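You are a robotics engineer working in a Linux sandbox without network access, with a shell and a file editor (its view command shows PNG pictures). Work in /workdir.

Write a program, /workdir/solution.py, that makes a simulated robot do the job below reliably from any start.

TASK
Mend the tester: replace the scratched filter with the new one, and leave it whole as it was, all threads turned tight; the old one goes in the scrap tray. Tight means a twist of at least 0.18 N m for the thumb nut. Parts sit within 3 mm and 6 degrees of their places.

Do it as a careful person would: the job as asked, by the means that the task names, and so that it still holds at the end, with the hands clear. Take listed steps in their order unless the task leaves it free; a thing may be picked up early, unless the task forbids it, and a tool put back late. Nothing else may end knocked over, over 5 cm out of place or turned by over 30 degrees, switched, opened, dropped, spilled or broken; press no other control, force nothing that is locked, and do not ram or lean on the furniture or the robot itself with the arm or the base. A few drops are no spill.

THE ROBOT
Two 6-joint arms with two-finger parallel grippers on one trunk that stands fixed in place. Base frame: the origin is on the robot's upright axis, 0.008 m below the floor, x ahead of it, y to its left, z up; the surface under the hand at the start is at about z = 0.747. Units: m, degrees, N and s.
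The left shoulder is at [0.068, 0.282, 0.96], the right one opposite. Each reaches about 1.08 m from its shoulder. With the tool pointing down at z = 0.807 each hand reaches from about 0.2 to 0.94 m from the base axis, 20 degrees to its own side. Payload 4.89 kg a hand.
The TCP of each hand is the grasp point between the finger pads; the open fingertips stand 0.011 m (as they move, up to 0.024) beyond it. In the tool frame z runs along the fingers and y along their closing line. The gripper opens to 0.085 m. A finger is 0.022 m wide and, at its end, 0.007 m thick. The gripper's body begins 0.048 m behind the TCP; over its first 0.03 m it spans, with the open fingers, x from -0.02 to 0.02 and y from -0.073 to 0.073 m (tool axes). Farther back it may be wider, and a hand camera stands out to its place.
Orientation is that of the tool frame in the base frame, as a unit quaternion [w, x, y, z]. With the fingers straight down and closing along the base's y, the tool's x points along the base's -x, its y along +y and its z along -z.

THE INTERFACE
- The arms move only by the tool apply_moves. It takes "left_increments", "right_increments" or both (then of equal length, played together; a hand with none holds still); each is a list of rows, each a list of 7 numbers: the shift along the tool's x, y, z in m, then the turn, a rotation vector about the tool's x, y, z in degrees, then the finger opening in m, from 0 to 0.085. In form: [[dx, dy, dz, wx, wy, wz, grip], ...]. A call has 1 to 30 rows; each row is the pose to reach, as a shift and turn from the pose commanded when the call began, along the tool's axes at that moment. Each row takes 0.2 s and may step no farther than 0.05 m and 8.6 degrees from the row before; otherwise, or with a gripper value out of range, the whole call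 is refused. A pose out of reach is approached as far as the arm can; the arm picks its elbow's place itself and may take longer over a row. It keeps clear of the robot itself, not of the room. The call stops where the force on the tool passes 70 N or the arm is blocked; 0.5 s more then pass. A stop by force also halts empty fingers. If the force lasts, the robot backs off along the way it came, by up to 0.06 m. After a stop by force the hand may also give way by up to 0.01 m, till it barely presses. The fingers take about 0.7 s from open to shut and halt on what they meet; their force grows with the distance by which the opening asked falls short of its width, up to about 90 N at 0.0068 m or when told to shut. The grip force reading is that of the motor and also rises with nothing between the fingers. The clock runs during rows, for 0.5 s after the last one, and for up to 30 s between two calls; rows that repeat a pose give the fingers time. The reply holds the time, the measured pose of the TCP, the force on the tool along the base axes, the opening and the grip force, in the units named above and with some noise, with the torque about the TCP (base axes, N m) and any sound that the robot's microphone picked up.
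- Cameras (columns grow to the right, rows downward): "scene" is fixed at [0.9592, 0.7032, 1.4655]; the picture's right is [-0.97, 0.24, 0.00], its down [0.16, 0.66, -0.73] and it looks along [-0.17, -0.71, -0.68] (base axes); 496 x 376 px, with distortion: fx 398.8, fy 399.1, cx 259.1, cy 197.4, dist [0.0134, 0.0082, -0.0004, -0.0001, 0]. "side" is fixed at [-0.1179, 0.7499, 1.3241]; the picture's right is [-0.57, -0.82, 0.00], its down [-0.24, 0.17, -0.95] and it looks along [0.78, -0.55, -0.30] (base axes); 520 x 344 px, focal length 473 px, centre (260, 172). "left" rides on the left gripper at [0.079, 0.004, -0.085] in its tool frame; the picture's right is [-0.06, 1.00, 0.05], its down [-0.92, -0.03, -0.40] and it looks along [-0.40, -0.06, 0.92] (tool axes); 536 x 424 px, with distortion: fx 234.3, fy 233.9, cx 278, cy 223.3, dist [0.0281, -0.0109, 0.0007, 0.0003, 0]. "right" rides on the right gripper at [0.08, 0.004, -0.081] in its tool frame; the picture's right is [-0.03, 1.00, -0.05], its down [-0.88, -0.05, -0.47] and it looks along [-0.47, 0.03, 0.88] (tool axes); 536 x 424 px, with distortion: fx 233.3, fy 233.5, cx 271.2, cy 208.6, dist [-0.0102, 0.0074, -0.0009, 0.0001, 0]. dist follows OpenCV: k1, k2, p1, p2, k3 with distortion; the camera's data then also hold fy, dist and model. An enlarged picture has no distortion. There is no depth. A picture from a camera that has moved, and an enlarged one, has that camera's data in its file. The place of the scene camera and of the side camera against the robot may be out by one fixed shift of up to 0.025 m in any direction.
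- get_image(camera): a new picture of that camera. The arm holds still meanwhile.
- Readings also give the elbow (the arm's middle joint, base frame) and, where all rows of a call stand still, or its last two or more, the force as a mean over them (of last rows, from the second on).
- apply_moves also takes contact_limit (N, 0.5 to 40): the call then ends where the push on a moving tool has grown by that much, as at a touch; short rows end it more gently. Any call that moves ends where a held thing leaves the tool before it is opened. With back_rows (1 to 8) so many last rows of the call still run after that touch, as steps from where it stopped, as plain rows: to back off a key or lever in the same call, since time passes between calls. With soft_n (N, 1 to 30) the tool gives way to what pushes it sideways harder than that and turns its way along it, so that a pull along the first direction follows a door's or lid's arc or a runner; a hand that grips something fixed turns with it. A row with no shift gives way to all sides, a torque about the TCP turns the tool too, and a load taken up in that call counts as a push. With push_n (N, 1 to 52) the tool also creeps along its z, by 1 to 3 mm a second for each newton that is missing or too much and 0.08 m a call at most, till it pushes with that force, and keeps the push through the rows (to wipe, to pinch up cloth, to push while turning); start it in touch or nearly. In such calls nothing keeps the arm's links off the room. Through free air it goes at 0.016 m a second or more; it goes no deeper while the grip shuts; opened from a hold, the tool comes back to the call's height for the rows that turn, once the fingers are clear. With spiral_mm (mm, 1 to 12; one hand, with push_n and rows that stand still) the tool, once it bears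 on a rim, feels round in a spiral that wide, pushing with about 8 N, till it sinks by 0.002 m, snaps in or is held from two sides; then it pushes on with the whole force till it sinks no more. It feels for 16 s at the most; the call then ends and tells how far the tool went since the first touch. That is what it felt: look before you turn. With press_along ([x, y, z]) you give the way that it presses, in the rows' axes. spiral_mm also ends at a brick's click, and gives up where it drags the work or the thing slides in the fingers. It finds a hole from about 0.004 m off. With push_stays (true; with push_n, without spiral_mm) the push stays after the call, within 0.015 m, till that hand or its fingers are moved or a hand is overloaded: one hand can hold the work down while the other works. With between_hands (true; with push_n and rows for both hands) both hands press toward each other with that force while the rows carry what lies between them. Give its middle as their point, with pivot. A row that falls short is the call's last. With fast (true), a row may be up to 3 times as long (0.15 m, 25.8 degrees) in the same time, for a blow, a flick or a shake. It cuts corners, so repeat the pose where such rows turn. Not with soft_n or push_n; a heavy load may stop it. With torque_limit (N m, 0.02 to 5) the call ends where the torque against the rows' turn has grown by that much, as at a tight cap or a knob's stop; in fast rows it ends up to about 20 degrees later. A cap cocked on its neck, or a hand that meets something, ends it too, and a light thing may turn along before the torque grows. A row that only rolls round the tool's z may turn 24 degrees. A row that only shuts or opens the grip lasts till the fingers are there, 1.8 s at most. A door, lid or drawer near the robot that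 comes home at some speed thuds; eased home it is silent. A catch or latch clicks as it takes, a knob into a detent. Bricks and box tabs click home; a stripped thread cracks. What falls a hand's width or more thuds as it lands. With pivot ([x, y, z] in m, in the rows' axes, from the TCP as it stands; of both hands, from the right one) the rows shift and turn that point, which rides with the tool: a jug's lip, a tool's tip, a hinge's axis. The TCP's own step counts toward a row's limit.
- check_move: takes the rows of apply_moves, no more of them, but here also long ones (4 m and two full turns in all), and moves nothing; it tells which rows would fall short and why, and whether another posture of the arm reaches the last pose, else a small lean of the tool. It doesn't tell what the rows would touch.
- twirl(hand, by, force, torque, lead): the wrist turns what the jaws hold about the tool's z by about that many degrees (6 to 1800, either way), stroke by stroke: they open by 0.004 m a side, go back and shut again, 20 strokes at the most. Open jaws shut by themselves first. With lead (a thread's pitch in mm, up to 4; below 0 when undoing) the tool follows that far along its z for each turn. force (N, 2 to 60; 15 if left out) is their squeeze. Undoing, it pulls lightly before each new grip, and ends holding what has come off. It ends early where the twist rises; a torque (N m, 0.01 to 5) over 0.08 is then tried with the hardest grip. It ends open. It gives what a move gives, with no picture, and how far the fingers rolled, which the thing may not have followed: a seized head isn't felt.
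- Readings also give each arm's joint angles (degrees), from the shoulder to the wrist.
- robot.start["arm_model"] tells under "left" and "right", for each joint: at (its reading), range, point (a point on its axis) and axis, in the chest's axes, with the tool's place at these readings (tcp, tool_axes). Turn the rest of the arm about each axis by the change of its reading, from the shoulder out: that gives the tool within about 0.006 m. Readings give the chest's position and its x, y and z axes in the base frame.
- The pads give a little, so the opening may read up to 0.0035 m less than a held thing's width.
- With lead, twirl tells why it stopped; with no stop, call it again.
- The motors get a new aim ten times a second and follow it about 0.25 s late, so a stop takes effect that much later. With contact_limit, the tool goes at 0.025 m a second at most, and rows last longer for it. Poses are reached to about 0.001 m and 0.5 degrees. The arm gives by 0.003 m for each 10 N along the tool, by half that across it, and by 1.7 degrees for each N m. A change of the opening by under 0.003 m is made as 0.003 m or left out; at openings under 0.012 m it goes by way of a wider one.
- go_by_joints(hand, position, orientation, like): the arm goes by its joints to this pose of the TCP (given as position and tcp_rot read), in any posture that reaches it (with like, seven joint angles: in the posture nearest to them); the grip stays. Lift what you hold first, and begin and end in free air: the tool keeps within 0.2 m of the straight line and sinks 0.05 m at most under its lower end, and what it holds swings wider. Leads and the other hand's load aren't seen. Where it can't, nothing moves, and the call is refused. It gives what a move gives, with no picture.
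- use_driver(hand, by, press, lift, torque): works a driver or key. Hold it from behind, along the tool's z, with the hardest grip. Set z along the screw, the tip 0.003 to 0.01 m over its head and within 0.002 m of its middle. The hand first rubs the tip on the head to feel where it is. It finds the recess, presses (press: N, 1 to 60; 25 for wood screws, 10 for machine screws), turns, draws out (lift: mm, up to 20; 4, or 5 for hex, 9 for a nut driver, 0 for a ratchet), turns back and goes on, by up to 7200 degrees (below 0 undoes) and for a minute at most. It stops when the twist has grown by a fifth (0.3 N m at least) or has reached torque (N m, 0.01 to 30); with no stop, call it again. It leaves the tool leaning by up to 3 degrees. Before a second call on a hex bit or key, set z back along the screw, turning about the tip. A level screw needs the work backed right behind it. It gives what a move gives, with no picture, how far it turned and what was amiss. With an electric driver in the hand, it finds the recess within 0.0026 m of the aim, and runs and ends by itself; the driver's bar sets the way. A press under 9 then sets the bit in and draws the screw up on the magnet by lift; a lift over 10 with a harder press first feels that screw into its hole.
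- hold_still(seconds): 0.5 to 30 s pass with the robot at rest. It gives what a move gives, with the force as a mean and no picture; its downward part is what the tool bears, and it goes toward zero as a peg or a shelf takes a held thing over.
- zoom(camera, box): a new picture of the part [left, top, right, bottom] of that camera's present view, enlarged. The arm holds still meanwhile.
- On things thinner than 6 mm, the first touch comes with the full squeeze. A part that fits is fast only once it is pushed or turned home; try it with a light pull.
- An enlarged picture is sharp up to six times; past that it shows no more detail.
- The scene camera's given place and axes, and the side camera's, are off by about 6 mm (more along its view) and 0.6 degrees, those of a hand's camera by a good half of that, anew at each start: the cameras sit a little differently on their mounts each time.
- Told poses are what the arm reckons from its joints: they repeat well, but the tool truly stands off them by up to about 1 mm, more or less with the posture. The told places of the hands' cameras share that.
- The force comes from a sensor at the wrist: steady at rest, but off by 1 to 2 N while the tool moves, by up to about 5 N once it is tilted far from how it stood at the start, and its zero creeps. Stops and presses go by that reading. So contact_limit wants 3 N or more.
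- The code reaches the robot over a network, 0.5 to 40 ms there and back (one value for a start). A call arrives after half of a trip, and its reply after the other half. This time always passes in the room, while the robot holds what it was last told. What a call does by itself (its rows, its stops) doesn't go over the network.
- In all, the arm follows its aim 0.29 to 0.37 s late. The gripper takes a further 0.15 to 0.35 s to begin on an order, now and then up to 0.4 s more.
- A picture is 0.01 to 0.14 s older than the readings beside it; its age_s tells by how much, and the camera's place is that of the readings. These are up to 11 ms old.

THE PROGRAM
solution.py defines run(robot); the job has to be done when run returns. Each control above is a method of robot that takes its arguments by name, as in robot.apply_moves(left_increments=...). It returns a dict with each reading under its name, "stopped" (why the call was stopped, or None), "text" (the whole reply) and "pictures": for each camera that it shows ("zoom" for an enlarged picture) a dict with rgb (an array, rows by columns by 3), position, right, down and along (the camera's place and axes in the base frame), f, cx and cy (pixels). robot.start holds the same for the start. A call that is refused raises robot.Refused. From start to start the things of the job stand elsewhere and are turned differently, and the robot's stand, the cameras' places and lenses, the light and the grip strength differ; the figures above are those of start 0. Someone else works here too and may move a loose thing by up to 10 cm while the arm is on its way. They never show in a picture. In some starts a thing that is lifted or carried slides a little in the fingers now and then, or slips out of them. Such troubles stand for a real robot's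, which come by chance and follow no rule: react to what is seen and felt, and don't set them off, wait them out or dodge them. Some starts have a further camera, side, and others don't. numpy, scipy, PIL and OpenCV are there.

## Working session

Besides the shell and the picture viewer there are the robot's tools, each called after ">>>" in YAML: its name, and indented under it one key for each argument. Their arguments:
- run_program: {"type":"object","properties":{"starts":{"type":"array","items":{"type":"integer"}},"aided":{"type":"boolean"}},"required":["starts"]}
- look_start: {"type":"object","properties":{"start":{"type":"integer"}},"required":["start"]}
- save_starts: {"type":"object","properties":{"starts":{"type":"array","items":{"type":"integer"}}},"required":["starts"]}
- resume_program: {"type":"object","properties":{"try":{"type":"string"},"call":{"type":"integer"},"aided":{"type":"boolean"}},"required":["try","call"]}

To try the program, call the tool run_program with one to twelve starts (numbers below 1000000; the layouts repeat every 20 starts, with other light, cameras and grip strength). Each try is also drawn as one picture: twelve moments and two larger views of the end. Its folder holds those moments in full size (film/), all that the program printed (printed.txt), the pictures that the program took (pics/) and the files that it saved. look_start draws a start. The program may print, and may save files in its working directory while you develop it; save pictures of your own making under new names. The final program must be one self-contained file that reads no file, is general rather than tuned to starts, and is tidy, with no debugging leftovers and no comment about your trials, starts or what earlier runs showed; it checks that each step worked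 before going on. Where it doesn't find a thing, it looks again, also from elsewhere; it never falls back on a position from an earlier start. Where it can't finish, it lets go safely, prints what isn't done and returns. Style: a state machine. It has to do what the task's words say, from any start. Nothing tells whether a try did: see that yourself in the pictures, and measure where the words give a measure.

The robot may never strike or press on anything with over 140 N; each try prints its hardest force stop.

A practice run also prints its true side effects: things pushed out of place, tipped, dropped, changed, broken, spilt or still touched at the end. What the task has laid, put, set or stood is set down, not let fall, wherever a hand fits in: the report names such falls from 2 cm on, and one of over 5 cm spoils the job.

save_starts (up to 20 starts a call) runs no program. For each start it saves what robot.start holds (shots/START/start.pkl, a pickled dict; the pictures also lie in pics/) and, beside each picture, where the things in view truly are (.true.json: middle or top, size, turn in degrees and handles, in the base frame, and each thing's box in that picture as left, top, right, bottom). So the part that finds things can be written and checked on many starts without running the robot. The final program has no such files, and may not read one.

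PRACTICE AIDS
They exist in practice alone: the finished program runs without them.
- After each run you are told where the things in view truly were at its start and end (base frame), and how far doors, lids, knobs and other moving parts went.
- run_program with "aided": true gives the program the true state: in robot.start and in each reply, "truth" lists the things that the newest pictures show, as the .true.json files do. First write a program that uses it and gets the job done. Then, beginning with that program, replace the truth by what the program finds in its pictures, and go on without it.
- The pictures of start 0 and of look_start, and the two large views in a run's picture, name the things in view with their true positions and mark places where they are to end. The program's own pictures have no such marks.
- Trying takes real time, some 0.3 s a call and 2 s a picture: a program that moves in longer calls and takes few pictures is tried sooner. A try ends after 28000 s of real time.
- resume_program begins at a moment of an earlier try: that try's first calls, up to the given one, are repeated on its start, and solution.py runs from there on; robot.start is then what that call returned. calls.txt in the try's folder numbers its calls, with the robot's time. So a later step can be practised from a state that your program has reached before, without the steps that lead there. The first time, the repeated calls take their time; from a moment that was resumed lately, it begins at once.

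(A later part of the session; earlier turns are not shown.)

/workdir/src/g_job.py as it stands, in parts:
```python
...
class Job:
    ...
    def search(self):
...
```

>>> run_program:
  starts: [4,6,13,3,8,7]
  aided: true

```text
start 4: the program ran to its end; ended at 899 s after 543 calls; force stops 0; side effects: none; picture: runs/011_start4/film.png
truly, at the start (base frame, m): tester base middle [0.733, 0.089, 0.805], turned -92.0 degrees; new filter middle [0.694, -0.062, 0.749], turned -136.0 degrees; stage plate middle [0.733, 0.089, 0.79], turned -92.0 degrees; eyepiece bridge middle [0.733, 0.089, 0.857], turned -92.0 degrees; spacer tube middle [0.736, 0.147, 0.821], turned -92.0 degrees; spacer tube middle [0.731, 0.031, 0.821], turned -92.0 degrees; thumb nut middle [0.736, 0.147, 0.862], turned -92.0 degrees; thumb nut middle [0.731, 0.031, 0.862], turned -92.0 degrees; scratched filter middle [0.733, 0.089, 0.78], turned -92.0 degrees; scrap top [0.749, -0.195, 0.747], turned -101.0 degrees; yellow t-shirt middle [0.683, 0.567, 0.764], its own corners (two of the hem, then the upper outer ends) [[0.68, 0.646, 0.734], [0.687, 0.574, 0.734], [0.585, 0.519, 0.733], [0.761, 0.621, 0.733]], the middle of its top edge [0.66, 0.483, 0.737], 21% lying open; scrap tray middle [0.749, -0.195, 0.754], turned -101.0 degrees; teal cloth middle [0.662, -0.51, 0.756], its own corners [[0.658, -0.467, 0.737], [0.575, -0.476, 0.751], [0.638, -0.46, 0.786], [0.797, -0.516, 0.733]], 18% lying open
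truly, at the end (base frame, m): tester base middle [0.733, 0.091, 0.805], turned -93.0 degrees; new filter middle [0.733, 0.091, 0.78], turned -114.0 degrees; stage plate middle [0.734, 0.091, 0.79], turned -93.0 degrees; eyepiece bridge middle [0.733, 0.091, 0.857], turned -93.0 degrees; spacer tube middle [0.736, 0.149, 0.821], turned -93.0 degrees; spacer tube middle [0.73, 0.034, 0.821], turned -93.0 degrees; thumb nut middle [0.736, 0.149, 0.862], turned 106.0 degrees; thumb nut middle [0.73, 0.033, 0.862], turned 100.0 degrees; scratched filter middle [0.748, -0.197, 0.753], turned -115.0 degrees; scrap top [0.749, -0.195, 0.747], turned -101.0 degrees; teal cloth middle [0.662, -0.51, 0.756], its own corners [[0.658, -0.467, 0.737], [0.575, -0.476, 0.751], [0.638, -0.46, 0.786], [0.797, -0.516, 0.733]], 18% lying open

start 6: the program ran to its end; ended at 559 s after 329 calls; force stops 0; side effects: pt stage is still touched; picture: runs/011_start6/film.png
truly, at the start (base frame, m): tester base middle [0.705, -0.054, 0.822], turned -82.0 degrees; new filter middle [0.735, -0.257, 0.765], turned -41.0 degrees; stage plate middle [0.705, -0.054, 0.807], turned -82.0 degrees; eyepiece bridge middle [0.705, -0.054, 0.874], turned -82.0 degrees; spacer tube middle [0.697, 0.004, 0.838], turned -82.0 degrees; spacer tube middle [0.713, -0.112, 0.838], turned -82.0 degrees; thumb nut middle [0.697, 0.004, 0.88], turned -82.0 degrees; thumb nut middle [0.713, -0.112, 0.88], turned -82.0 degrees; scratched filter middle [0.705, -0.054, 0.796], turned -82.0 degrees; scrap top [0.662, -0.393, 0.763], turned 123.0 degrees; scrap tray middle [0.662, -0.393, 0.77], turned 123.0 degrees; teal cloth middle [0.577, -0.578, 0.772], its own corners [[0.582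, -0.535, 0.754], [0.5, -0.525, 0.767], [0.565, -0.524, 0.802], [0.707, -0.615, 0.75]], 18% lying open; work board middle [0.696, -0.12, 0.761], turned -99.0 degrees
truly, at the end (base frame, m): tester base middle [0.705, -0.054, 0.822], turned -79.0 degrees; new filter middle [0.705, -0.053, 0.796], turned 25.0 degrees; stage plate middle [0.705, -0.054, 0.876], turned -79.0 degrees; eyepiece bridge middle [0.684, 0.126, 0.779], turned -100.0 degrees; spacer tube middle [0.574, -0.197, 0.786], turned -100.0 degrees; spacer tube middle [0.59, -0.105, 0.786], turned -85.0 degrees; thumb nut middle [0.651, -0.209, 0.767], turned 7.0 degrees; thumb nut middle [0.609, -0.016, 0.767], turned 21.0 degrees; scratched filter middle [0.662, -0.392, 0.769], turned -147.0 degrees; scrap top [0.662, -0.393, 0.763], turned 123.0 degrees; work board middle [0.696, -0.12, 0.761], turned -99.0 degrees; leaflet middle [0.974, -0.145, 0.881], turned -102.0 degrees; scrap tray middle [0.662, -0.393, 0.77], turned 123.0 degrees
insert: it does not go on

start 13: the program ran to its end; ended at 915 s after 580 calls; force stops 0; side effects: none; picture: runs/011_start13/film.png
truly, at the start (base frame, m): tester base middle [0.641, 0.283, 0.819], turned -75.0 degrees; new filter middle [0.676, 0.115, 0.764], turned -76.0 degrees; stage plate middle [0.641, 0.283, 0.805], turned -75.0 degrees; eyepiece bridge middle [0.641, 0.283, 0.87], turned -75.0 degrees; spacer tube middle [0.626, 0.338, 0.834], turned -75.0 degrees; spacer tube middle [0.655, 0.228, 0.834], turned -75.0 degrees; thumb nut middle [0.626, 0.338, 0.876], turned 134.0 degrees; thumb nut middle [0.655, 0.228, 0.875], turned -75.0 degrees; scratched filter middle [0.641, 0.283, 0.794], turned -75.0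 degrees; scrap top [0.729, -0.011, 0.762], turned -51.0 degrees; scrap tray middle [0.729, -0.011, 0.769], turned -51.0 degrees; work board middle [0.648, 0.236, 0.76], turned -73.0 degrees; yellow t-shirt middle [0.605, 0.718, 0.78], its own corners (two of the hem, then the upper outer ends) [[0.591, 0.797, 0.749], [0.608, 0.726, 0.749], [0.513, 0.659, 0.749], [0.675, 0.782, 0.749]], the middle of its top edge [0.591, 0.633, 0.753], 21% lying open
truly, at the end (base frame, m): tester base middle [0.64, 0.284, 0.819], turned -76.0 degrees; new filter middle [0.64, 0.285, 0.794], turned -109.0 degrees; stage plate middle [0.64, 0.285, 0.805], turned -76.0 degrees; eyepiece bridge middle [0.64, 0.285, 0.87], turned -76.0 degrees; spacer tube middle [0.626, 0.339, 0.834], turned -106.0 degrees; spacer tube middle [0.654, 0.23, 0.834], turned -76.0 degrees; thumb nut middle [0.627, 0.339, 0.875], turned 172.0 degrees; thumb nut middle [0.654, 0.229, 0.875], turned -19.0 degrees; scratched filter middle [0.726, -0.007, 0.768], turned -37.0 degrees; scrap top [0.729, -0.011, 0.762], turned -51.0 degrees; work board middle [0.648, 0.236, 0.76], turned -73.0 degrees; teal cloth middle [0.714, -0.353, 0.771], its own corners [[0.704, -0.311, 0.753], [0.623, -0.33, 0.766], [0.684, -0.306, 0.801], [0.848, -0.342, 0.749]], 18% lying open

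start 3: the program ran to its end; ended at 422 s after 249 calls; force stops 0; side effects: pt base is still touched; pt worn is still touched; picture: runs/011_start3/film.png
truly, at the start (base frame, m): tester base middle [0.694, -0.093, 0.808], turned -108.0 degrees; new filter middle [0.708, -0.242, 0.753], turned -136.0 degrees; stage plate middle [0.694, -0.093, 0.794], turned -108.0 degrees; eyepiece bridge middle [0.694, -0.093, 0.858], turned -108.0 degrees; spacer tube middle [0.711, -0.04, 0.823], turned -108.0 degrees; spacer tube middle [0.676, -0.147, 0.823], turned -108.0 degrees; thumb nut middle [0.711, -0.04, 0.864], turned 18.0 degrees; thumb nut middle [0.676, -0.147, 0.864], turned 85.0 degrees; scratched filter middle [0.694, -0.093, 0.783], turned -108.0 degrees; scrap top [0.694, -0.381, 0.752], turned -72.0 degrees; scrap tray middle [0.694, -0.381, 0.759], turned -72.0 degrees; teal cloth middle [0.68, -0.56, 0.761], its own corners [[0.677, -0.517, 0.742], [0.594, -0.523, 0.756], [0.658, -0.51, 0.791], [0.815, -0.571, 0.738]], 18% lying open; yellow t-shirt middle [0.739, 0.515, 0.769], its own corners (two of the hem, then the upper outer ends) [[0.738, 0.594, 0.739], [0.743, 0.522, 0.739], [0.639, 0.47, 0.739], [0.819, 0.566, 0.739]], the middle of its top edge [0.713, 0.432, 0.742], 21% lying open; work board middle [0.708, -0.109, 0.749], turned -95.0 degrees
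truly, at the end (base frame, m): tester base middle [0.693, -0.379, 0.828], turned -171.0 degrees; new filter middle [0.708, -0.242, 0.753], turned -136.0 degrees; stage plate middle [0.773, 0.099, 0.761], turned -95.0 degrees; eyepiece bridge middle [0.68, 0.108, 0.766], turned -95.0 degrees; spacer tube middle [0.78, -0.157, 0.773], turned -81.0 degrees; spacer tube middle [0.607, -0.103, 0.773], turned -111.0 degrees; thumb nut middle [0.601, -0.215, 0.755], turned 173.0 degrees; thumb nut middle [0.62, -0.016, 0.755], turned -139.0 degrees; scratched filter middle [0.694, -0.379, 0.804], turned -177.0 degrees; scrap top [0.697, -0.382, 0.752], turned -72.0 degrees; scrap tray middle [0.697, -0.382, 0.758], turned -72.0 degrees; teal cloth middle [0.68, -0.56, 0.761], its own corners [[0.677, -0.517, 0.742], [0.594, -0.523, 0.756], [0.658, -0.51, 0.791], [0.815, -0.571, 0.738]], 18% lying open; work board middle [0.708, -0.109, 0.749], turned -95.0 degrees; leaflet middle [0.965, -0.051, 0.87], turned -94.0 degrees; mirror stem middle [0.572, -0.242, 0.45], turned -45.0 degrees
set_down: something is in the way

start 8: the program ran to its end; ended at 442 s after 260 calls; force stops 0; side effects: none; picture: runs/011_start8/film.png
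truly, at the start (base frame, m): tester base middle [0.694, 0.046, 0.821], turned -91.0 degrees; new filter middle [0.713, -0.084, 0.765], turned 159.0 degrees; stage plate middle [0.694, 0.046, 0.806], turned -91.0 degrees; eyepiece bridge middle [0.694, 0.046, 0.872], turned -91.0 degrees; spacer tube middle [0.695, 0.103, 0.836], turned -91.0 degrees; spacer tube middle [0.694, -0.01, 0.836], turned -91.0 degrees; thumb nut middle [0.695, 0.103, 0.878], turned 131.0 degrees; thumb nut middle [0.694, -0.01, 0.879], turned 26.0 degrees; scratched filter middle [0.694, 0.046, 0.796], turned -91.0 degrees; scrap top [0.699, -0.229, 0.764], turned -17.0 degrees; yellow t-shirt middle [0.698, 0.534, 0.781], its own corners (two of the hem, then the upper outer ends) [[0.694, 0.613, 0.751], [0.702, 0.541, 0.751], [0.599, 0.486, 0.75], [0.776, 0.588, 0.75]], the middle of its top edge [0.674, 0.45, 0.754], 21% lying open; scrap tray middle [0.699, -0.229, 0.77], turned -17.0 degrees; work board middle [0.712, 0.037, 0.761], turned -91.0 degrees
truly, at the end (base frame, m): tester base middle [0.687, 0.011, 0.821], turned -97.0 degrees; new filter middle [0.771, -0.17, 0.765], turned -153.0 degrees; stage plate middle [0.76, 0.256, 0.773], turned -91.0 degrees; eyepiece bridge middle [0.667, 0.257, 0.779], turned -90.0 degrees; spacer tube middle [0.609, 0.038, 0.786], turned -91.0 degrees; spacer tube middle [0.61, 0.116, 0.786], turned -91.0 degrees; thumb nut middle [0.612, -0.077, 0.767], turned 63.0 degrees; thumb nut middle [0.8, 0.049, 0.767], turned -153.0 degrees; scratched filter middle [0.699, -0.226, 0.769], turned -3.0 degrees; scrap top [0.699, -0.229, 0.764], turned -17.0 degrees; work board middle [0.712, 0.037, 0.761], turned -91.0 degrees; leaflet middle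 [0.963, 0.028, 0.882], turned -92.0 degrees; scrap tray middle [0.699, -0.229, 0.77], turned -17.0 degrees; yellow t-shirt middle [0.698, 0.534, 0.781], its own corners (two of the hem, then the upper outer ends) [[0.694, 0.613, 0.751], [0.702, 0.541, 0.751], [0.599, 0.486, 0.75], [0.776, 0.588, 0.75]], the middle of its top edge [0.674, 0.45, 0.754], 21% lying open
approach: the tester is not where it seemed to be

start 7: the program ran to its end; ended at 468 s after 275 calls; force stops 0; side effects: pt filter is still touched; picture: runs/011_start7/film.png
truly, at the start (base frame, m): tester base middle [0.789, 0.093, 0.804], turned -111.0 degrees; new filter middle [0.899, -0.057, 0.748], turned -39.0 degrees; stage plate middle [0.789, 0.093, 0.789], turned -111.0 degrees; eyepiece bridge middle [0.789, 0.093, 0.855], turned -111.0 degrees; spacer tube middle [0.81, 0.147, 0.819], turned -111.0 degrees; spacer tube middle [0.768, 0.04, 0.819], turned -111.0 degrees; thumb nut middle [0.81, 0.147, 0.861], turned -111.0 degrees; thumb nut middle [0.768, 0.04, 0.861], turned -111.0 degrees; scratched filter middle [0.789, 0.093, 0.779], turned -111.0 degrees; scrap top [0.866, -0.166, 0.746], turned 16.0 degrees; scrap tray middle [0.866, -0.166, 0.752], turned 16.0 degrees; teal cloth middle [0.895, -0.406, 0.755], its own corners [[0.881, -0.365, 0.737], [0.802, -0.392, 0.75], [0.86, -0.362, 0.785], [1.028, -0.381, 0.733]], 18% lying open
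truly, at the end (base frame, m): tester base middle [0.789, 0.093, 0.804], turned -111.0 degrees; new filter middle [0.792, 0.095, 0.783], turned -48.0 degrees; stage plate middle [0.745, 0.307, 0.756], turned -71.0 degrees; eyepiece bridge middle [0.655, 0.275, 0.761], turned -70.0 degrees; spacer tube middle [0.643, 0.146, 0.769], turned -116.0 degrees; spacer tube middle [0.678, 0.048, 0.769], turned -131.0 degrees; thumb nut middle [0.707, 0.154, 0.749], turned 51.0 degrees; thumb nut middle [0.716, -0.047, 0.749], turned 24.0 degrees; scratched filter middle [0.863, -0.163, 0.752], turned -177.0 degrees; work board middle [0.779, 0.085, 0.744], turned -70.0 degrees; leaflet middle [1.042, 0.224, 0.864], turned -78.0 degrees; scrap tray middle [0.866, -0.166, 0.752], turned 16.0 degrees
insert: it does not go on
```

```bash
cd /workdir; awk '/STATE INSERT thumb/{c++} c==1' runs/011_start4/log.txt | cut -c1-190 | sed 's/\[(\[0.73., 0.0[89]., 0.805\]/B/' | head -95
```

```text
STATE INSERT thumb nut @402 err [ 0.1 -0.2  0.1] tilt 0
   #403 zoom left [70, 118, 355, 344]
tester [0.13 0.08 0.  ] 0.09 0.8
   #404 t=659.7 l n=4 [0.4 -0.1 8.0|0 0 -0|22.0] 731.1 32.4 896.2 F 0.12 0.06 -0.16 Tz 0.01 w 25.2 16.7 j 165
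   #405 zoom left [216, 208, 334, 301]
   #406 t=661.0 l n=3 [0.0 0.0 0.0|0 0 0|22.0] 731.1 32.4 896.2 F 0.1 0.19 -0.08 Tz 0.02 w 25.2 16.5 j 165
   #407 t=664.0 l n=12 [0.2 -0.0 11.0|0 0 -0|22.0] cont=3.0 731.2 31.4 887.3 F 0.0 -0.7 0.4 Tz 0.01 w 25.2 17.2 j 165 stopped:row 12 : the force on the tool changed by as much as 
entered [-0.5107 -0.7881 -9.0282]
STATE SCREW thumb nut @407
   #408 t=665.1 l n=2 [0.0 0.0 0.7|0 0 0|22.0] 731.6 31.4 887.3 F -1.9 -1.9 0.2 Tz 0.01 w 25.2 16.3 j 165
   #409 zoom left [221, 222, 328, 306]
left 6.49 6.53 0.98 [([0.634, 0.102, 0.75], -125.0, 0), ([0.732, 0.032, 0.869], -17.0, 0)] B, -92.0, 0)]
   #410 t=669.3 l n=15 [0.0 0.0 1.2|0 0 333|22.0] torq=0.1 731.7 31.2 885.9 F 2.2 -2.9 2.5 Tz 0.02 w 25.2 16.9 j -168
   #411 t=671.2 l n=1 [0.0 0.0 0.0|0 0 0|34.0] 731.7 31.2 886.0 F 0.61 -0.01 0.39 Tz 0.0 w 34.5 0.0 j -168
   #412 t=674.9 l n=15 [0.0 0.0 0.0|0 0 -336|34.0] 731.7 32.5 885.3 F 0.2 0.0 -0.5 Tz 0.01 w 34.5 0.1 j 168
   #413 t=676.4 l n=1 [0.0 0.0 0.0|0 0 0|22.0] 731.4 32.0 885.4 F 0.22 0.14 -0.02 Tz -0.01 w 25.2 16.7 j 168
   #414 zoom left [221, 221, 329, 306]
left 5.2 4.63 0.99 [([0.634, 0.102, 0.75], -125.0, 0), ([0.732, 0.032, 0.868], 10.0, 0)] [([0.734, 0.09, 0.805], -92.0, 0)]
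   #415 t=680.1 l n=15 [0.0 0.0 1.2|0 0 336|22.0] torq=0.1 731.4 31.8 884.6 F -2.1 -0.9 0.5 Tz 0.02 w 25.2 17.2 j -168
   #416 t=681.4 l n=1 [0.0 0.0 0.0|0 0 0|34.0] 731.4 31.8 884.5 F -0.67 -0.17 0.25 Tz -0.01 w 34.5 0.1 j -168
   #417 t=685.1 l n=15 [0.0 0.0 0.0|0 0 -336|34.0] 731.9 32.0 884.6 F 0.2 0.2 0.0 Tz 0.0 w 34.5 0.1 j 168
   #418 t=686.4 l n=1 [0.0 0.0 0.0|0 0 0|22.0] 731.8 31.8 884.7 F 0.06 -0.08 0.12 Tz -0.01 w 25.6 17.5 j 168
   #419 zoom left [222, 221, 329, 306]
left 4.47 3.93 1.0 [([0.634, 0.102, 0.75], -125.0, 0), ([0.732, 0.032, 0.867], 34.0, 0)] [([0.734, 0.09, 0.805], -92.0, 0)]
   #420 t=691.7 l n=15 [0.0 0.0 1.2|0 0 336|22.0] torq=0.1 731.5 31.8 883.3 F 0.1 0.2 0.4 Tz 0.01 w 25.6 16.6 j -168
   #421 t=693.0 l n=1 [0.0 0.0 0.0|0 0 0|34.0] 731.5 31.8 883.3 F -0.03 -0.04 0.23 Tz 0.0 w 34.1 0.0 j -168
   #422 t=696.7 l n=15 [0.0 0.0 0.0|0 0 -336|34.0] 731.9 32.0 882.7 F 0.1 0.7 -0.7 Tz 0.0 w 34.1 0.1 j 168
   #423 t=698.0 l n=1 [0.0 0.0 0.0|0 0 0|22.0] 731.8 31.8 882.7 F -0.05 0.13 -0.17 Tz 0.0 w 26.0 16.9 j 168
   #424 zoom left [222, 221, 329, 306]
left 2.75 1.93 0.98 [([0.634, 0.102, 0.75], -125.0, 0), ([0.732, 0.032, 0.865], 59.0, 0)] [([0.734, 0.09, 0.805], -92.0, 0)]
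   #425 t=701.8 l n=15 [0.0 0.0 1.2|0 0 336|22.0] torq=0.1 731.9 31.9 881.8 F 0.8 0.0 1.1 Tz 0.03 w 26.0 16.9 j -168
   #426 t=703.0 l n=1 [0.0 0.0 0.0|0 0 0|34.0] 731.9 31.8 881.8 F 0.49 -0.23 0.72 Tz 0.0 w 34.1 0.0 j -168
   #427 t=706.7 l n=15 [0.0 0.0 0.0|0 0 -336|34.0] 731.8 31.6 882.1 F 0.6 0.5 0.5 Tz 0.0 w 34.1 0.1 j 168
   #428 t=708.0 l n=1 [0.0 0.0 0.0|0 0 0|22.0] 731.8 31.7 882.0 F 0.67 0.55 0.36 Tz 0.01 w 25.6 16.8 j 168
   #429 zoom left [222, 221, 329, 306]
left 1.81 1.24 0.95 [([0.634, 0.102, 0.75], -125.0, 0), ([0.732, 0.032, 0.864], 83.0, 0)] [([0.734, 0.09, 0.805], -92.0, 0)]
   #430 t=710.8 l n=10 [0.0 0.0 0.8|0 0 234|22.0] torq=0.1 731.8 31.8 881.3 F 0.8 0.0 0.3 Tz 0.02 w 25.6 16.6 j -66
   #431 zoom left [221, 220, 328, 305]
left 1.68 0.53 0.98 [([0.634, 0.102, 0.75], -125.0, 0), ([0.732, 0.032, 0.863], -152.0, 0)] [([0.734, 0.09, 0.805], -92.0, 0)]
   #432 t=712.5 l n=5 [0.0 0.0 0.4|0 0 102|22.0] torq=0.1 731.8 31.9 880.8 F 0.6 0.3 0.1 Tz 0.02 w 25.6 16.8 j -168
   #433 t=713.8 l n=1 [0.0 0.0 0.0|0 0 0|34.0] 731.8 31.9 880.8 F 0.86 0.23 0.25 Tz 0.01 w 34.1 0.0 j -168
   #434 t=717.5 l n=15 [0.0 0.0 0.0|0 0 -336|34.0] 731.6 31.8 880.4 F 0.6 0.6 -0.1 Tz 0.0 w 34.1 0.1 j 168
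   #435 t=718.8 l n=1 [0.0 0.0 0.0|0 0 0|22.0] 731.7 31.8 880.4 F 0.58 0.51 0.07 Tz -0.01 w 25.2 16.8 j 168
   #436 zoom left [222, 221, 329, 306]
left 0.83 -0.36 0.98 [([0.634, 0.102, 0.75], -125.0, 0), ([0.732, 0.032, 0.863], 106.0, 0)] [([0.734, 0.09, 0.805], -92.0, 0)]
   #437 t=725.5 l n=30 [0.0 0.0 0.4|0 0 120|22.0] torq=0.1 731.9 31.9 880.1 F 0.2 -0.3 0.8 Tz 0.02 w 25.2 16.5 j 48
   #438 zoom left [222, 220, 330, 305]
left 1.36 -0.67 0.96 [([0.634, 0.102, 0.75], -125.0, 0), ([0.732, 0.032, 0.863], -14.0, 0)] [([0.734, 0.09, 0.805], -92.0, 0)]
   #439 t=727.3 l n=5 [0.0 0.0 0.4|0 0 103|22.0] torq=0.1 731.8 31.8 879.8 F 0.4 0.3 0.2 Tz 0.02 w 25.2 16.0 j -54
   #440 zoom left [221, 220, 328, 305]
left 0.96 -0.97 0.94 [([0.634, 0.102, 0.75], -125.0, 0), ([0.732, 0.032, 0.862], -117.0, 0)] [([0.734, 0.09, 0.805], -92.0, 0)]
   #441 t=733.8 l n=29 [0.0 0.0 0.4|0 0 113|22.0] torq=0.1 731.7 31.7 879.3 F 0.7 -0.2 -0.1 Tz 0.03 w 25.2 16.4 j -168
   #442 t=735.1 l n=1 [0.0 0.0 0.0|0 0 0|34.0] 731.7 31.7 879.4 F 0.72 -0.05 0.15 Tz 0.01 w 34.5 0.1 j -168
   #443 t=738.8 l n=15 [0.0 0.0 0.0|0 0 -336|34.0] 731.6 31.6 879.3 F -0.3 0.2 0.2 Tz -0.01 w 34.5 0.0 j 168
   #444 t=740.3 l n=1 [0.0 0.0 0.0|0 0 0|22.0] 731.8 31.6 879.5 F -0.23 -0.04 0.69 Tz -0.03 w 25.2 16.6 j 168
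   #445 zoom left [221, 221, 328, 306]
left -0.04 -1.27 0.99 [([0.634, 0.102, 0.75], -125.0, 0), ([0.732, 0.032, 0.862], 130.0, 0)] [([0.734, 0.09, 0.805], -92.0, 0)]
   #446 t=743.6 l n=30 [0.0 0.0 0.4|0 0 120|22.0] torq=0.1 731.7 31.7 879.4 F -0.2 0.5 0.4 Tz -0.06 w 25.2 17.2 j 141 stopped:row 9 ( the torque grew by the amount asked; the comm
[([0.634, 0.102, 0.75], -125.0, 0), ([0.732, 0.032, 0.862], 104.0, 0)] [([0.734, 0.09, 0.805], -92.0, 0)]
   #447 t=744.7 l n=1 [0.0 0.0 0.0|0 0 0|34.0] 731.7 31.6 879.4 F -0.14 -0.01 0.59 Tz 0.01 w 34.5 0.1 j 141
   #448 t=746.8 l n=7 [0.0 0.0 0.0|0 0 141|34.0] 731.6 31.6 879.3 F -0.1 0.0 0.3 Tz 0.0 w 34.5 0.2 j 0
   #449 t=748.8 l n=1 [0.0 0.0 0.0|0 0 0|18.0] 731.6 31.6 879.4 F 0.13 0.34 0.25 Tz 0.0 w 25.6 43.2 j 0
   #450 t=749.9 l n=2 [0.0 0.0 6.0|0 0 0|18.0] 731.7 31.6 879.4 F -2.6 1.4 11.7 Tz -0.01 w 25.6 42.7 j 0
   #451 t=750.8 l n=1 [0.0 0.0 0.0|0 0 2|18.0] 731.7 31.6 879.3 F -2.4 1.5 11.4 Tz 0.07 w 25.6 42.7 j -2
[([0.634, 0.102, 0.75], -125.0, 0), ([0.732, 0.032, 0.862], 103.0, 0)] [([0.734, 0.09, 0.805], -92.0, 0)]
   #452 t=751.7 l n=1 [0.0 0.0 0.0|0 0 2|18.0] 731.8 31.6 879.0 F -2.1 1.3 11.5 Tz 0.06 w 25.6 43.0 j -4
[([0.634, 0.102, 0.75], -125.0, 0), ([0.732, 0.032, 0.862], 103.0, 0)] [([0.734, 0.09, 0.805], -92.0, 0)]
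   #453 t=752.6 l n=1 [0.0 0.0 0.0|0 0 2|18.0] 731.8 31.4 878.6 F -2.3 0.9 10.4 Tz 0.02 w 25.6 42.1 j -6
[([0.634, 0.102, 0.75], -125.0, 0), ([0.732, 0.032, 0.862], 103.0, 0)] [([0.734, 0.09, 0.805], -92.0, 0)]
   #454 t=753.5 l n=1 [0.0 0.0 0.0|0 0 2|18.0] 732.0 31.2 878.5 F -1.6 1.2 9.7 Tz 0.01 w 25.2 41.0 j -8
[([0.634, 0.102, 0.75], -125.0, 0), ([0.732, 0.032, 0.862], 103.0, 0)] [([0.734, 0.09, 0.805], -92.0, 0)]
   #455 t=754.4 l n=1 [0.0 0.0 0.0|0 0 2|18.0] 732.1 31.2 878.5 F -0.2 -1.9 9.3 Tz 0.06 w 25.2 41.2 j -10
[([0.634, 0.102, 0.75], -125.0, 0), ([0.732, 0.032, 0.862], 102.0, 0)] [([0.734, 0.09, 0.805], -92.0, 0)]
   #456 t=755.3 l n=1 [0.0 0.0 0.0|0 0 2|18.0] 732.2 31.1 878.5 F 0.4 -0.8 9.0 Tz 0.13 w 25.2 40.8 j -12
[([0.634, 0.102, 0.75], -125.0, 0), ([0.732, 0.032, 0.862], 101.0, 0)] [([0.734, 0.09, 0.805], -92.0, 0)]
   #457 t=756.1 l n=1 [0.0 0.0 0.0|0 0 2|18.0] 732.2 31.1 878.6 F -0.3 -1.7 9.4 Tz 0.19 w 25.2 40.7 j -13
[([0.634, 0.102, 0.75], -125.0, 0), ([0.732, 0.032, 0.862], 101.0, 0)] [([0.734, 0.09, 0.805], -92.0, 0)]
   #458 t=757.0 l n=1 [0.0 0.0 0.0|0 0 2|18.0] 732.3 31.0 878.5 F -0.9 -1.9 9.6 Tz 0.28 w 25.2 40.5 j -15
[([0.634, 0.102, 0.75], -125.0, 0), ([0.732, 0.032, 0.862], 100.0, 0)] [([0.734, 0.09, 0.805], -92.0, 0)]
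   #459 t=757.9 l n=1 [0.0 0.0 0.0|0 0 2|18.0] 732.5 30.9 878.6 F 0.7 -2.4 9.3 Tz 0.37 w 25.2 41.0 j -17
[([0.634, 0.102, 0.75], -125.0, 0), ([0.732, 0.032, 0.862], 100.0, 0)] [([0.734, 0.09, 0.805], -92.0, 0)]
   #460 t=758.8 l n=1 [0.0 0.0 0.0|0 0 -0|18.0] 732.5 30.9 878.5 F 0.1 -1.5 9.6 Tz 0.02 w 25.2 40.7 j -17
   #461 t=759.9 l n=2 [0.0 0.0 -6.0|0 0 0|18.0] 732.1 31.1 878.6 F 0.9 -3.1 0.2 Tz -0.03 w 25.2 40.8 j -17
STATE RELEASE thumb nut @461
   #462 t=761.2 l n=1 [0.0 0.0 0.0|0 0 0|34.0] 731.9 31.9 879.3 F 0.46 -0.91 -0.78 Tz 0.0 w 34.1 0.0 j -17
   #463 t=762.5 l n=3 [0.1 -0.0 -22.8|-0 0 -0|34.0] 731.6 32.1 902.2 F 0.2 0.3 0.4 Tz -0.02 w 34.1 0.1 j -17
STATE CHOOSE thumb nut @463 err [ 1.3 -1.1 -0.4] tilt 0
STATE APPROACH thumb nut @463
   #464 t=764.3 l n=1 [0.3 0.2 -13.3|-0 -0 -0|85.0] 731.7 31.8 915.4 F 0.3 0.1 0.3 Tz -0.01 w 85.2 0.0 j -17
   #465 t=767.2 l n=11 [120.8 -4.2 0.3|0 -0 -73|85.0] 632.9 101.6 915.4 F 0.8 0.1 0.2 Tz -0.01 w 85.2 0.1 j 53
   #466 t=769.1 l n=6 [-0.1 0.1 100.0|-0 0 0|85.0] 633.2 102.5 815.2 F 0.59 0.18 -0.28 Tz 0.02 w 85.2 0.0 j 53
   #467 get_image left
track scrap tray [0. 0. 0.] 0.0 0.0 0.0
track thumb nut [0.4 0.  0. ] 0.99 0.83 1.0
   #468 zoom left [215, 179, 323, 264]
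```

View /workdir/runs/011_start4/film.png

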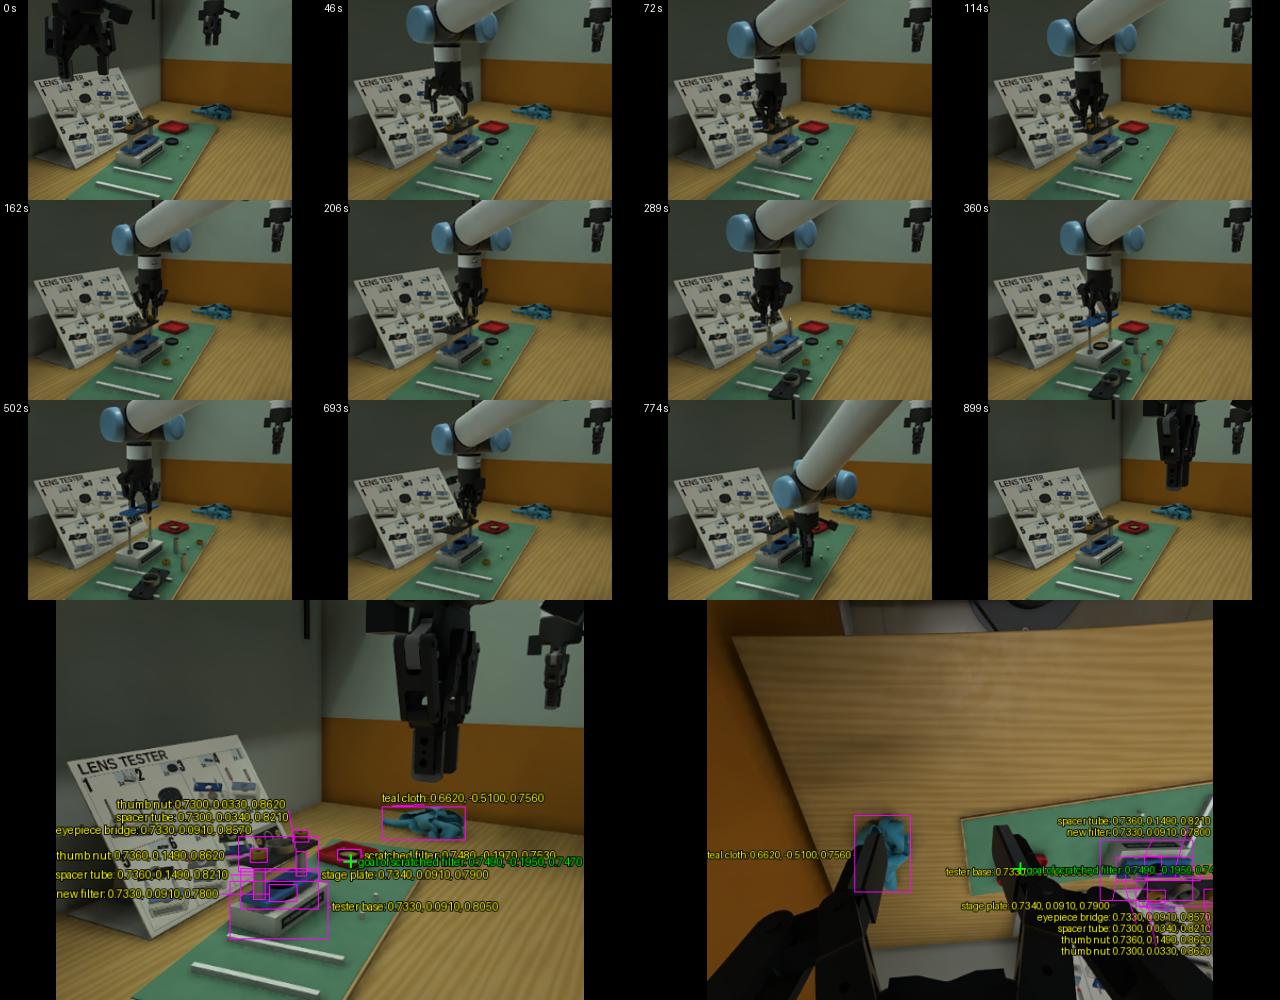

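```bash
cd /workdir && for s in 4 13; do python - <<E
import re
tot=0
for l in open('/workdir/runs/011_start$s/log.txt'):
    if l.startswith('STATE SCREW'): tot=0; on=1; print(l.strip())
    m=re.search(r'\|0 0 (\d+)\|.*torq=0.1.* j (-?\d+)',l)
    if m:
        if 'stopped' in l: print('total',tot+j-int(m[2]))
        else: tot+=int(m[1])
    m=re.search(r' j (-?\d+)',l)
    if m: j=int(m[1])
    m=re.search(r'\|0 0 2\|.*\] (.*) w (\S+)',l)
    if m: print('   ',m[1],m[2])
E
done; grep -h "^hold\|^STATE INSERT\|^entered\|^down" runs/011_start6/log.txt | tail -12;  tail -32 runs/011_start6/log.txt | grep -v ^track | cut -c1-170
```

```text
STATE SCREW thumb nut @407
total 2040
    731.7 31.6 879.3 F -2.4 1.5 11.4 Tz 0.07 25.6
    731.8 31.6 879.0 F -2.1 1.3 11.5 Tz 0.06 25.6
    731.8 31.4 878.6 F -2.3 0.9 10.4 Tz 0.02 25.6
    732.0 31.2 878.5 F -1.6 1.2 9.7 Tz 0.01 25.2
    732.1 31.2 878.5 F -0.2 -1.9 9.3 Tz 0.06 25.2
    732.2 31.1 878.5 F 0.4 -0.8 9.0 Tz 0.13 25.2
    732.2 31.1 878.6 F -0.3 -1.7 9.4 Tz 0.19 25.2
    732.3 31.0 878.5 F -0.9 -1.9 9.6 Tz 0.28 25.2
    732.5 30.9 878.6 F 0.7 -2.4 9.3 Tz 0.37 25.2
STATE SCREW thumb nut @485
total 2040
    737.0 148.1 879.9 F -3.2 1.5 11.8 Tz 0.08 25.6
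    737.3 148.0 879.5 F -2.3 1.9 10.3 Tz 0.06 25.6
    737.5 147.8 879.1 F -2.7 1.4 9.9 Tz 0.04 25.6
    737.6 147.7 878.9 F -1.7 1.0 9.5 Tz 0.0 25.2
    737.8 147.7 878.7 F 0.7 2.5 9.7 Tz 0.06 25.2
    737.8 147.6 878.7 F 1.2 0.3 9.3 Tz 0.18 25.2
    737.9 147.6 878.7 F 1.7 -0.5 9.3 Tz 0.23 25.2
    738.0 147.4 878.7 F 1.6 -0.3 8.9 Tz 0.1 24.8
    738.1 147.3 878.7 F 2.3 0.3 8.9 Tz 0.29 25.2
    738.1 147.3 878.7 F 1.4 -0.3 9.5 Tz 0.35 25.2
STATE SCREW thumb nut @421
total 2856
    654.9 229.1 893.6 F -3.9 1.3 13.3 Tz 0.09 25.6
    654.9 229.1 893.6 F -4.0 1.2 13.2 Tz 0.13 25.6
    654.8 229.1 893.5 F -4.1 1.5 13.3 Tz 0.16 25.2
    655.0 229.1 893.4 F -3.9 1.3 13.5 Tz 0.18 25.2
    655.0 229.1 893.3 F -3.6 1.1 13.6 Tz 0.15 25.2
    655.0 229.1 893.2 F -4.2 0.8 13.1 Tz 0.16 25.2
    654.9 228.8 892.8 F -3.7 1.0 13.2 Tz 0.19 25.2
    655.1 228.8 892.7 F -2.7 0.8 10.9 Tz 0.18 25.2
    655.3 228.7 892.5 F -2.0 0.5 9.9 Tz 0.16 25.2
    655.3 228.7 892.3 F -0.8 -1.9 10.2 Tz 0.13 24.8
    655.3 228.7 892.1 F -1.0 -1.4 10.8 Tz 0.21 24.8
    655.4 228.6 892.0 F -1.5 -1.6 11.3 Tz 0.24 24.8
    655.4 228.6 891.9 F -0.7 -1.8 10.9 Tz 0.24 24.4
    655.4 228.6 891.8 F -1.5 -1.4 11.3 Tz 0.27 24.4
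    655.4 228.5 891.8 F -1.1 -1.5 9.2 Tz 0.31 24.4
STATE SCREW thumb nut @512
total 2524
    626.5 339.5 894.0 F -3.8 0.3 14.4 Tz 0.14 25.6
    626.5 339.5 894.0 F -3.7 -0.1 14.1 Tz 0.16 25.6
    626.5 339.5 894.0 F -3.7 0.5 14.5 Tz 0.17 25.6
    626.6 339.6 893.8 F -3.6 -0.3 13.9 Tz 0.19 25.6
    626.6 339.6 893.7 F -3.7 -0.4 13.7 Tz 0.19 25.6
    626.7 339.5 893.4 F -3.3 -0.6 14.1 Tz 0.21 25.2
    626.8 339.5 893.1 F -2.7 -0.6 11.6 Tz 0.24 25.2
    626.9 339.5 892.9 F -2.7 0.2 11.9 Tz 0.19 25.2
    627.1 339.4 892.7 F -3.2 1.1 11.6 Tz 0.1 25.2
    627.2 339.4 892.6 F -0.2 -2.7 11.1 Tz 0.17 25.2
    627.2 339.4 892.1 F -0.6 -2.5 10.8 Tz 0.13 24.8
    626.9 339.4 892.0 F 1.6 -1.0 11.1 Tz 0.23 24.8
    627.1 339.4 891.9 F -0.3 -2.8 8.8 Tz 0.29 24.4
    627.0 339.4 891.9 F -0.7 -2.3 9.3 Tz 0.29 24.4
    627.0 339.3 891.9 F 0.0 -1.8 9.1 Tz 0.32 24.4
hold new filter [ 0.32  0.12 -1.86] [-0.   -0.98  0.  ] 0.66 0.98 0.97
STATE INSERT new filter @291 err [-0.8 -1.3  0.7] tilt 1
entered [  0.5043  -0.391  -10.7851]
down [0.0043 0.109  1.7668]
down [0.0043 0.009  1.7668]
down [0.1043 0.009  1.6668]
down [0.1043 0.009  1.6668]
down [0.1043 0.009  1.6668]
hold stage plate [ 0.64 -0.08  0.49] [ 0.  -0.6  0. ] 0.85 0.93 0.73
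hold stage plate [-0.19 -0.48  0.17] [ 0.   -0.22 -0.  ] 0.82 0.93 0.74
STATE INSERT stage plate @322 err [-0.5 -0.4 -0.4] tilt 1
entered [ -0.0136   0.3771 -10.5607]
   #312 t=536.0 r n=4 [-0.3 0.2 32.0|-0 0 0|62.6] 778.9 109.2 798.9 F 0.6 0.4 0.3 Tz 0.02 w 62.3 0.1 j 127
   #313 t=537.5 r n=4 [-0.1 0.1 14.8|-0 0 -0|62.6] cont=4.0 779.6 108.4 784.6 F 0.9 0.5 0.6 Tz 0.02 w 62.3 0.0 j 127
   #314 t=538.8 r n=3 [0.0 0.0 0.0|0 0 0|62.6] 779.6 108.4 784.8 F 0.77 0.25 0.71 Tz 0.02 w 62.3 0.1 j 127
   #315 t=540.1 r n=1 [0.0 0.0 0.0|0 0 0|50.6] 779.5 108.4 785.0 F 0.72 0.22 0.95 Tz 0.02 w 54.5 25.1 j 127
   #316 zoom right [121, 101, 470, 377]
hold stage plate [ 0.64 -0.08  0.49] [ 0.  -0.6  0. ] 0.85 0.93 0.73
STATE LIFT stage plate @316
   #317 t=542.4 r n=8 [-0.0 -0.0 -30.0|0 -0 0|50.6] cont=7.0 779.6 108.7 814.3 F 0.6 0.2 -0.8 Tz 0.0 w 54.5 25.9 j 127
STATE CARRY stage plate @317
   #318 t=544.4 r n=6 [-0.1 0.0 -119.9|0 -0 0|50.6] 779.3 108.2 934.7 F 0.8 0.4 -1.1 Tz -0.02 w 54.5 26.3 j 127
   #319 t=546.9 r n=9 [-173.7 -46.3 0.3|-0 1 -20|50.6] 705.0 -55.2 933.6 F 1.1 0.4 -0.4 Tz 0.01 w 54.5 25.5 j 98
   #320 t=548.4 r n=4 [-0.1 -0.0 17.6|0 0 0|50.6] 705.2 -54.9 916.8 F 0.46 0.18 -0.17 Tz 0.03 w 54.5 25.9 j 98
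   #321 get_image right
   #322 zoom right [119, 99, 470, 377]
hold stage plate [-0.19 -0.48  0.17] [ 0.   -0.22 -0.  ] 0.82 0.93 0.74
STATE INSERT stage plate @322 err [-0.5 -0.4 -0.4] tilt 1
   #323 t=550.5 r n=6 [0.1 -74.8 -0.2|-0 -0 -0|50.6] 631.3 -69.4 916.3 F 0.51 0.36 -0.78 Tz 0.01 w 54.5 25.4 j 99
   #324 zoom right [212, 76, 536, 332]
tester [-0.28  0.14  0.  ] -0.01 0.89
   #325 t=553.1 r n=9 [0.0 75.0 12.7|0 0 0|50.6] 705.0 -54.2 903.8 F 0.4 0.16 -0.23 Tz 0.02 w 54.5 25.6 j 98
   #326 zoom right [116, 98, 470, 377]
   #327 t=554.4 r n=3 [0.0 0.0 0.0|0 0 0|50.6] 705.0 -54.2 903.8 F 0.19 0.08 -0.28 Tz 0.02 w 54.5 25.7 j 98
   #328 t=557.5 r n=12 [-0.3 -0.0 10.9|0 0 0|50.6] cont=3.0 705.1 -54.3 893.5 F 1.1 0.4 -0.3 Tz 0.03 w 54.5 25.7 j 98
entered [ -0.0136   0.3771 -10.5607]
   #329 t=558.9 r n=15 [-1.1 -0.1 67.4|0 0 0|50.6] cont=6.0 705.4 -54.5 887.5 F 1.1 0.4 -0.8 Tz 0.0 w 54.5 25.9 j 98 stopped:row 4 (: the force on the tool changed by as 
TROUBLE it does not go on
real time 754 cpu 17
```

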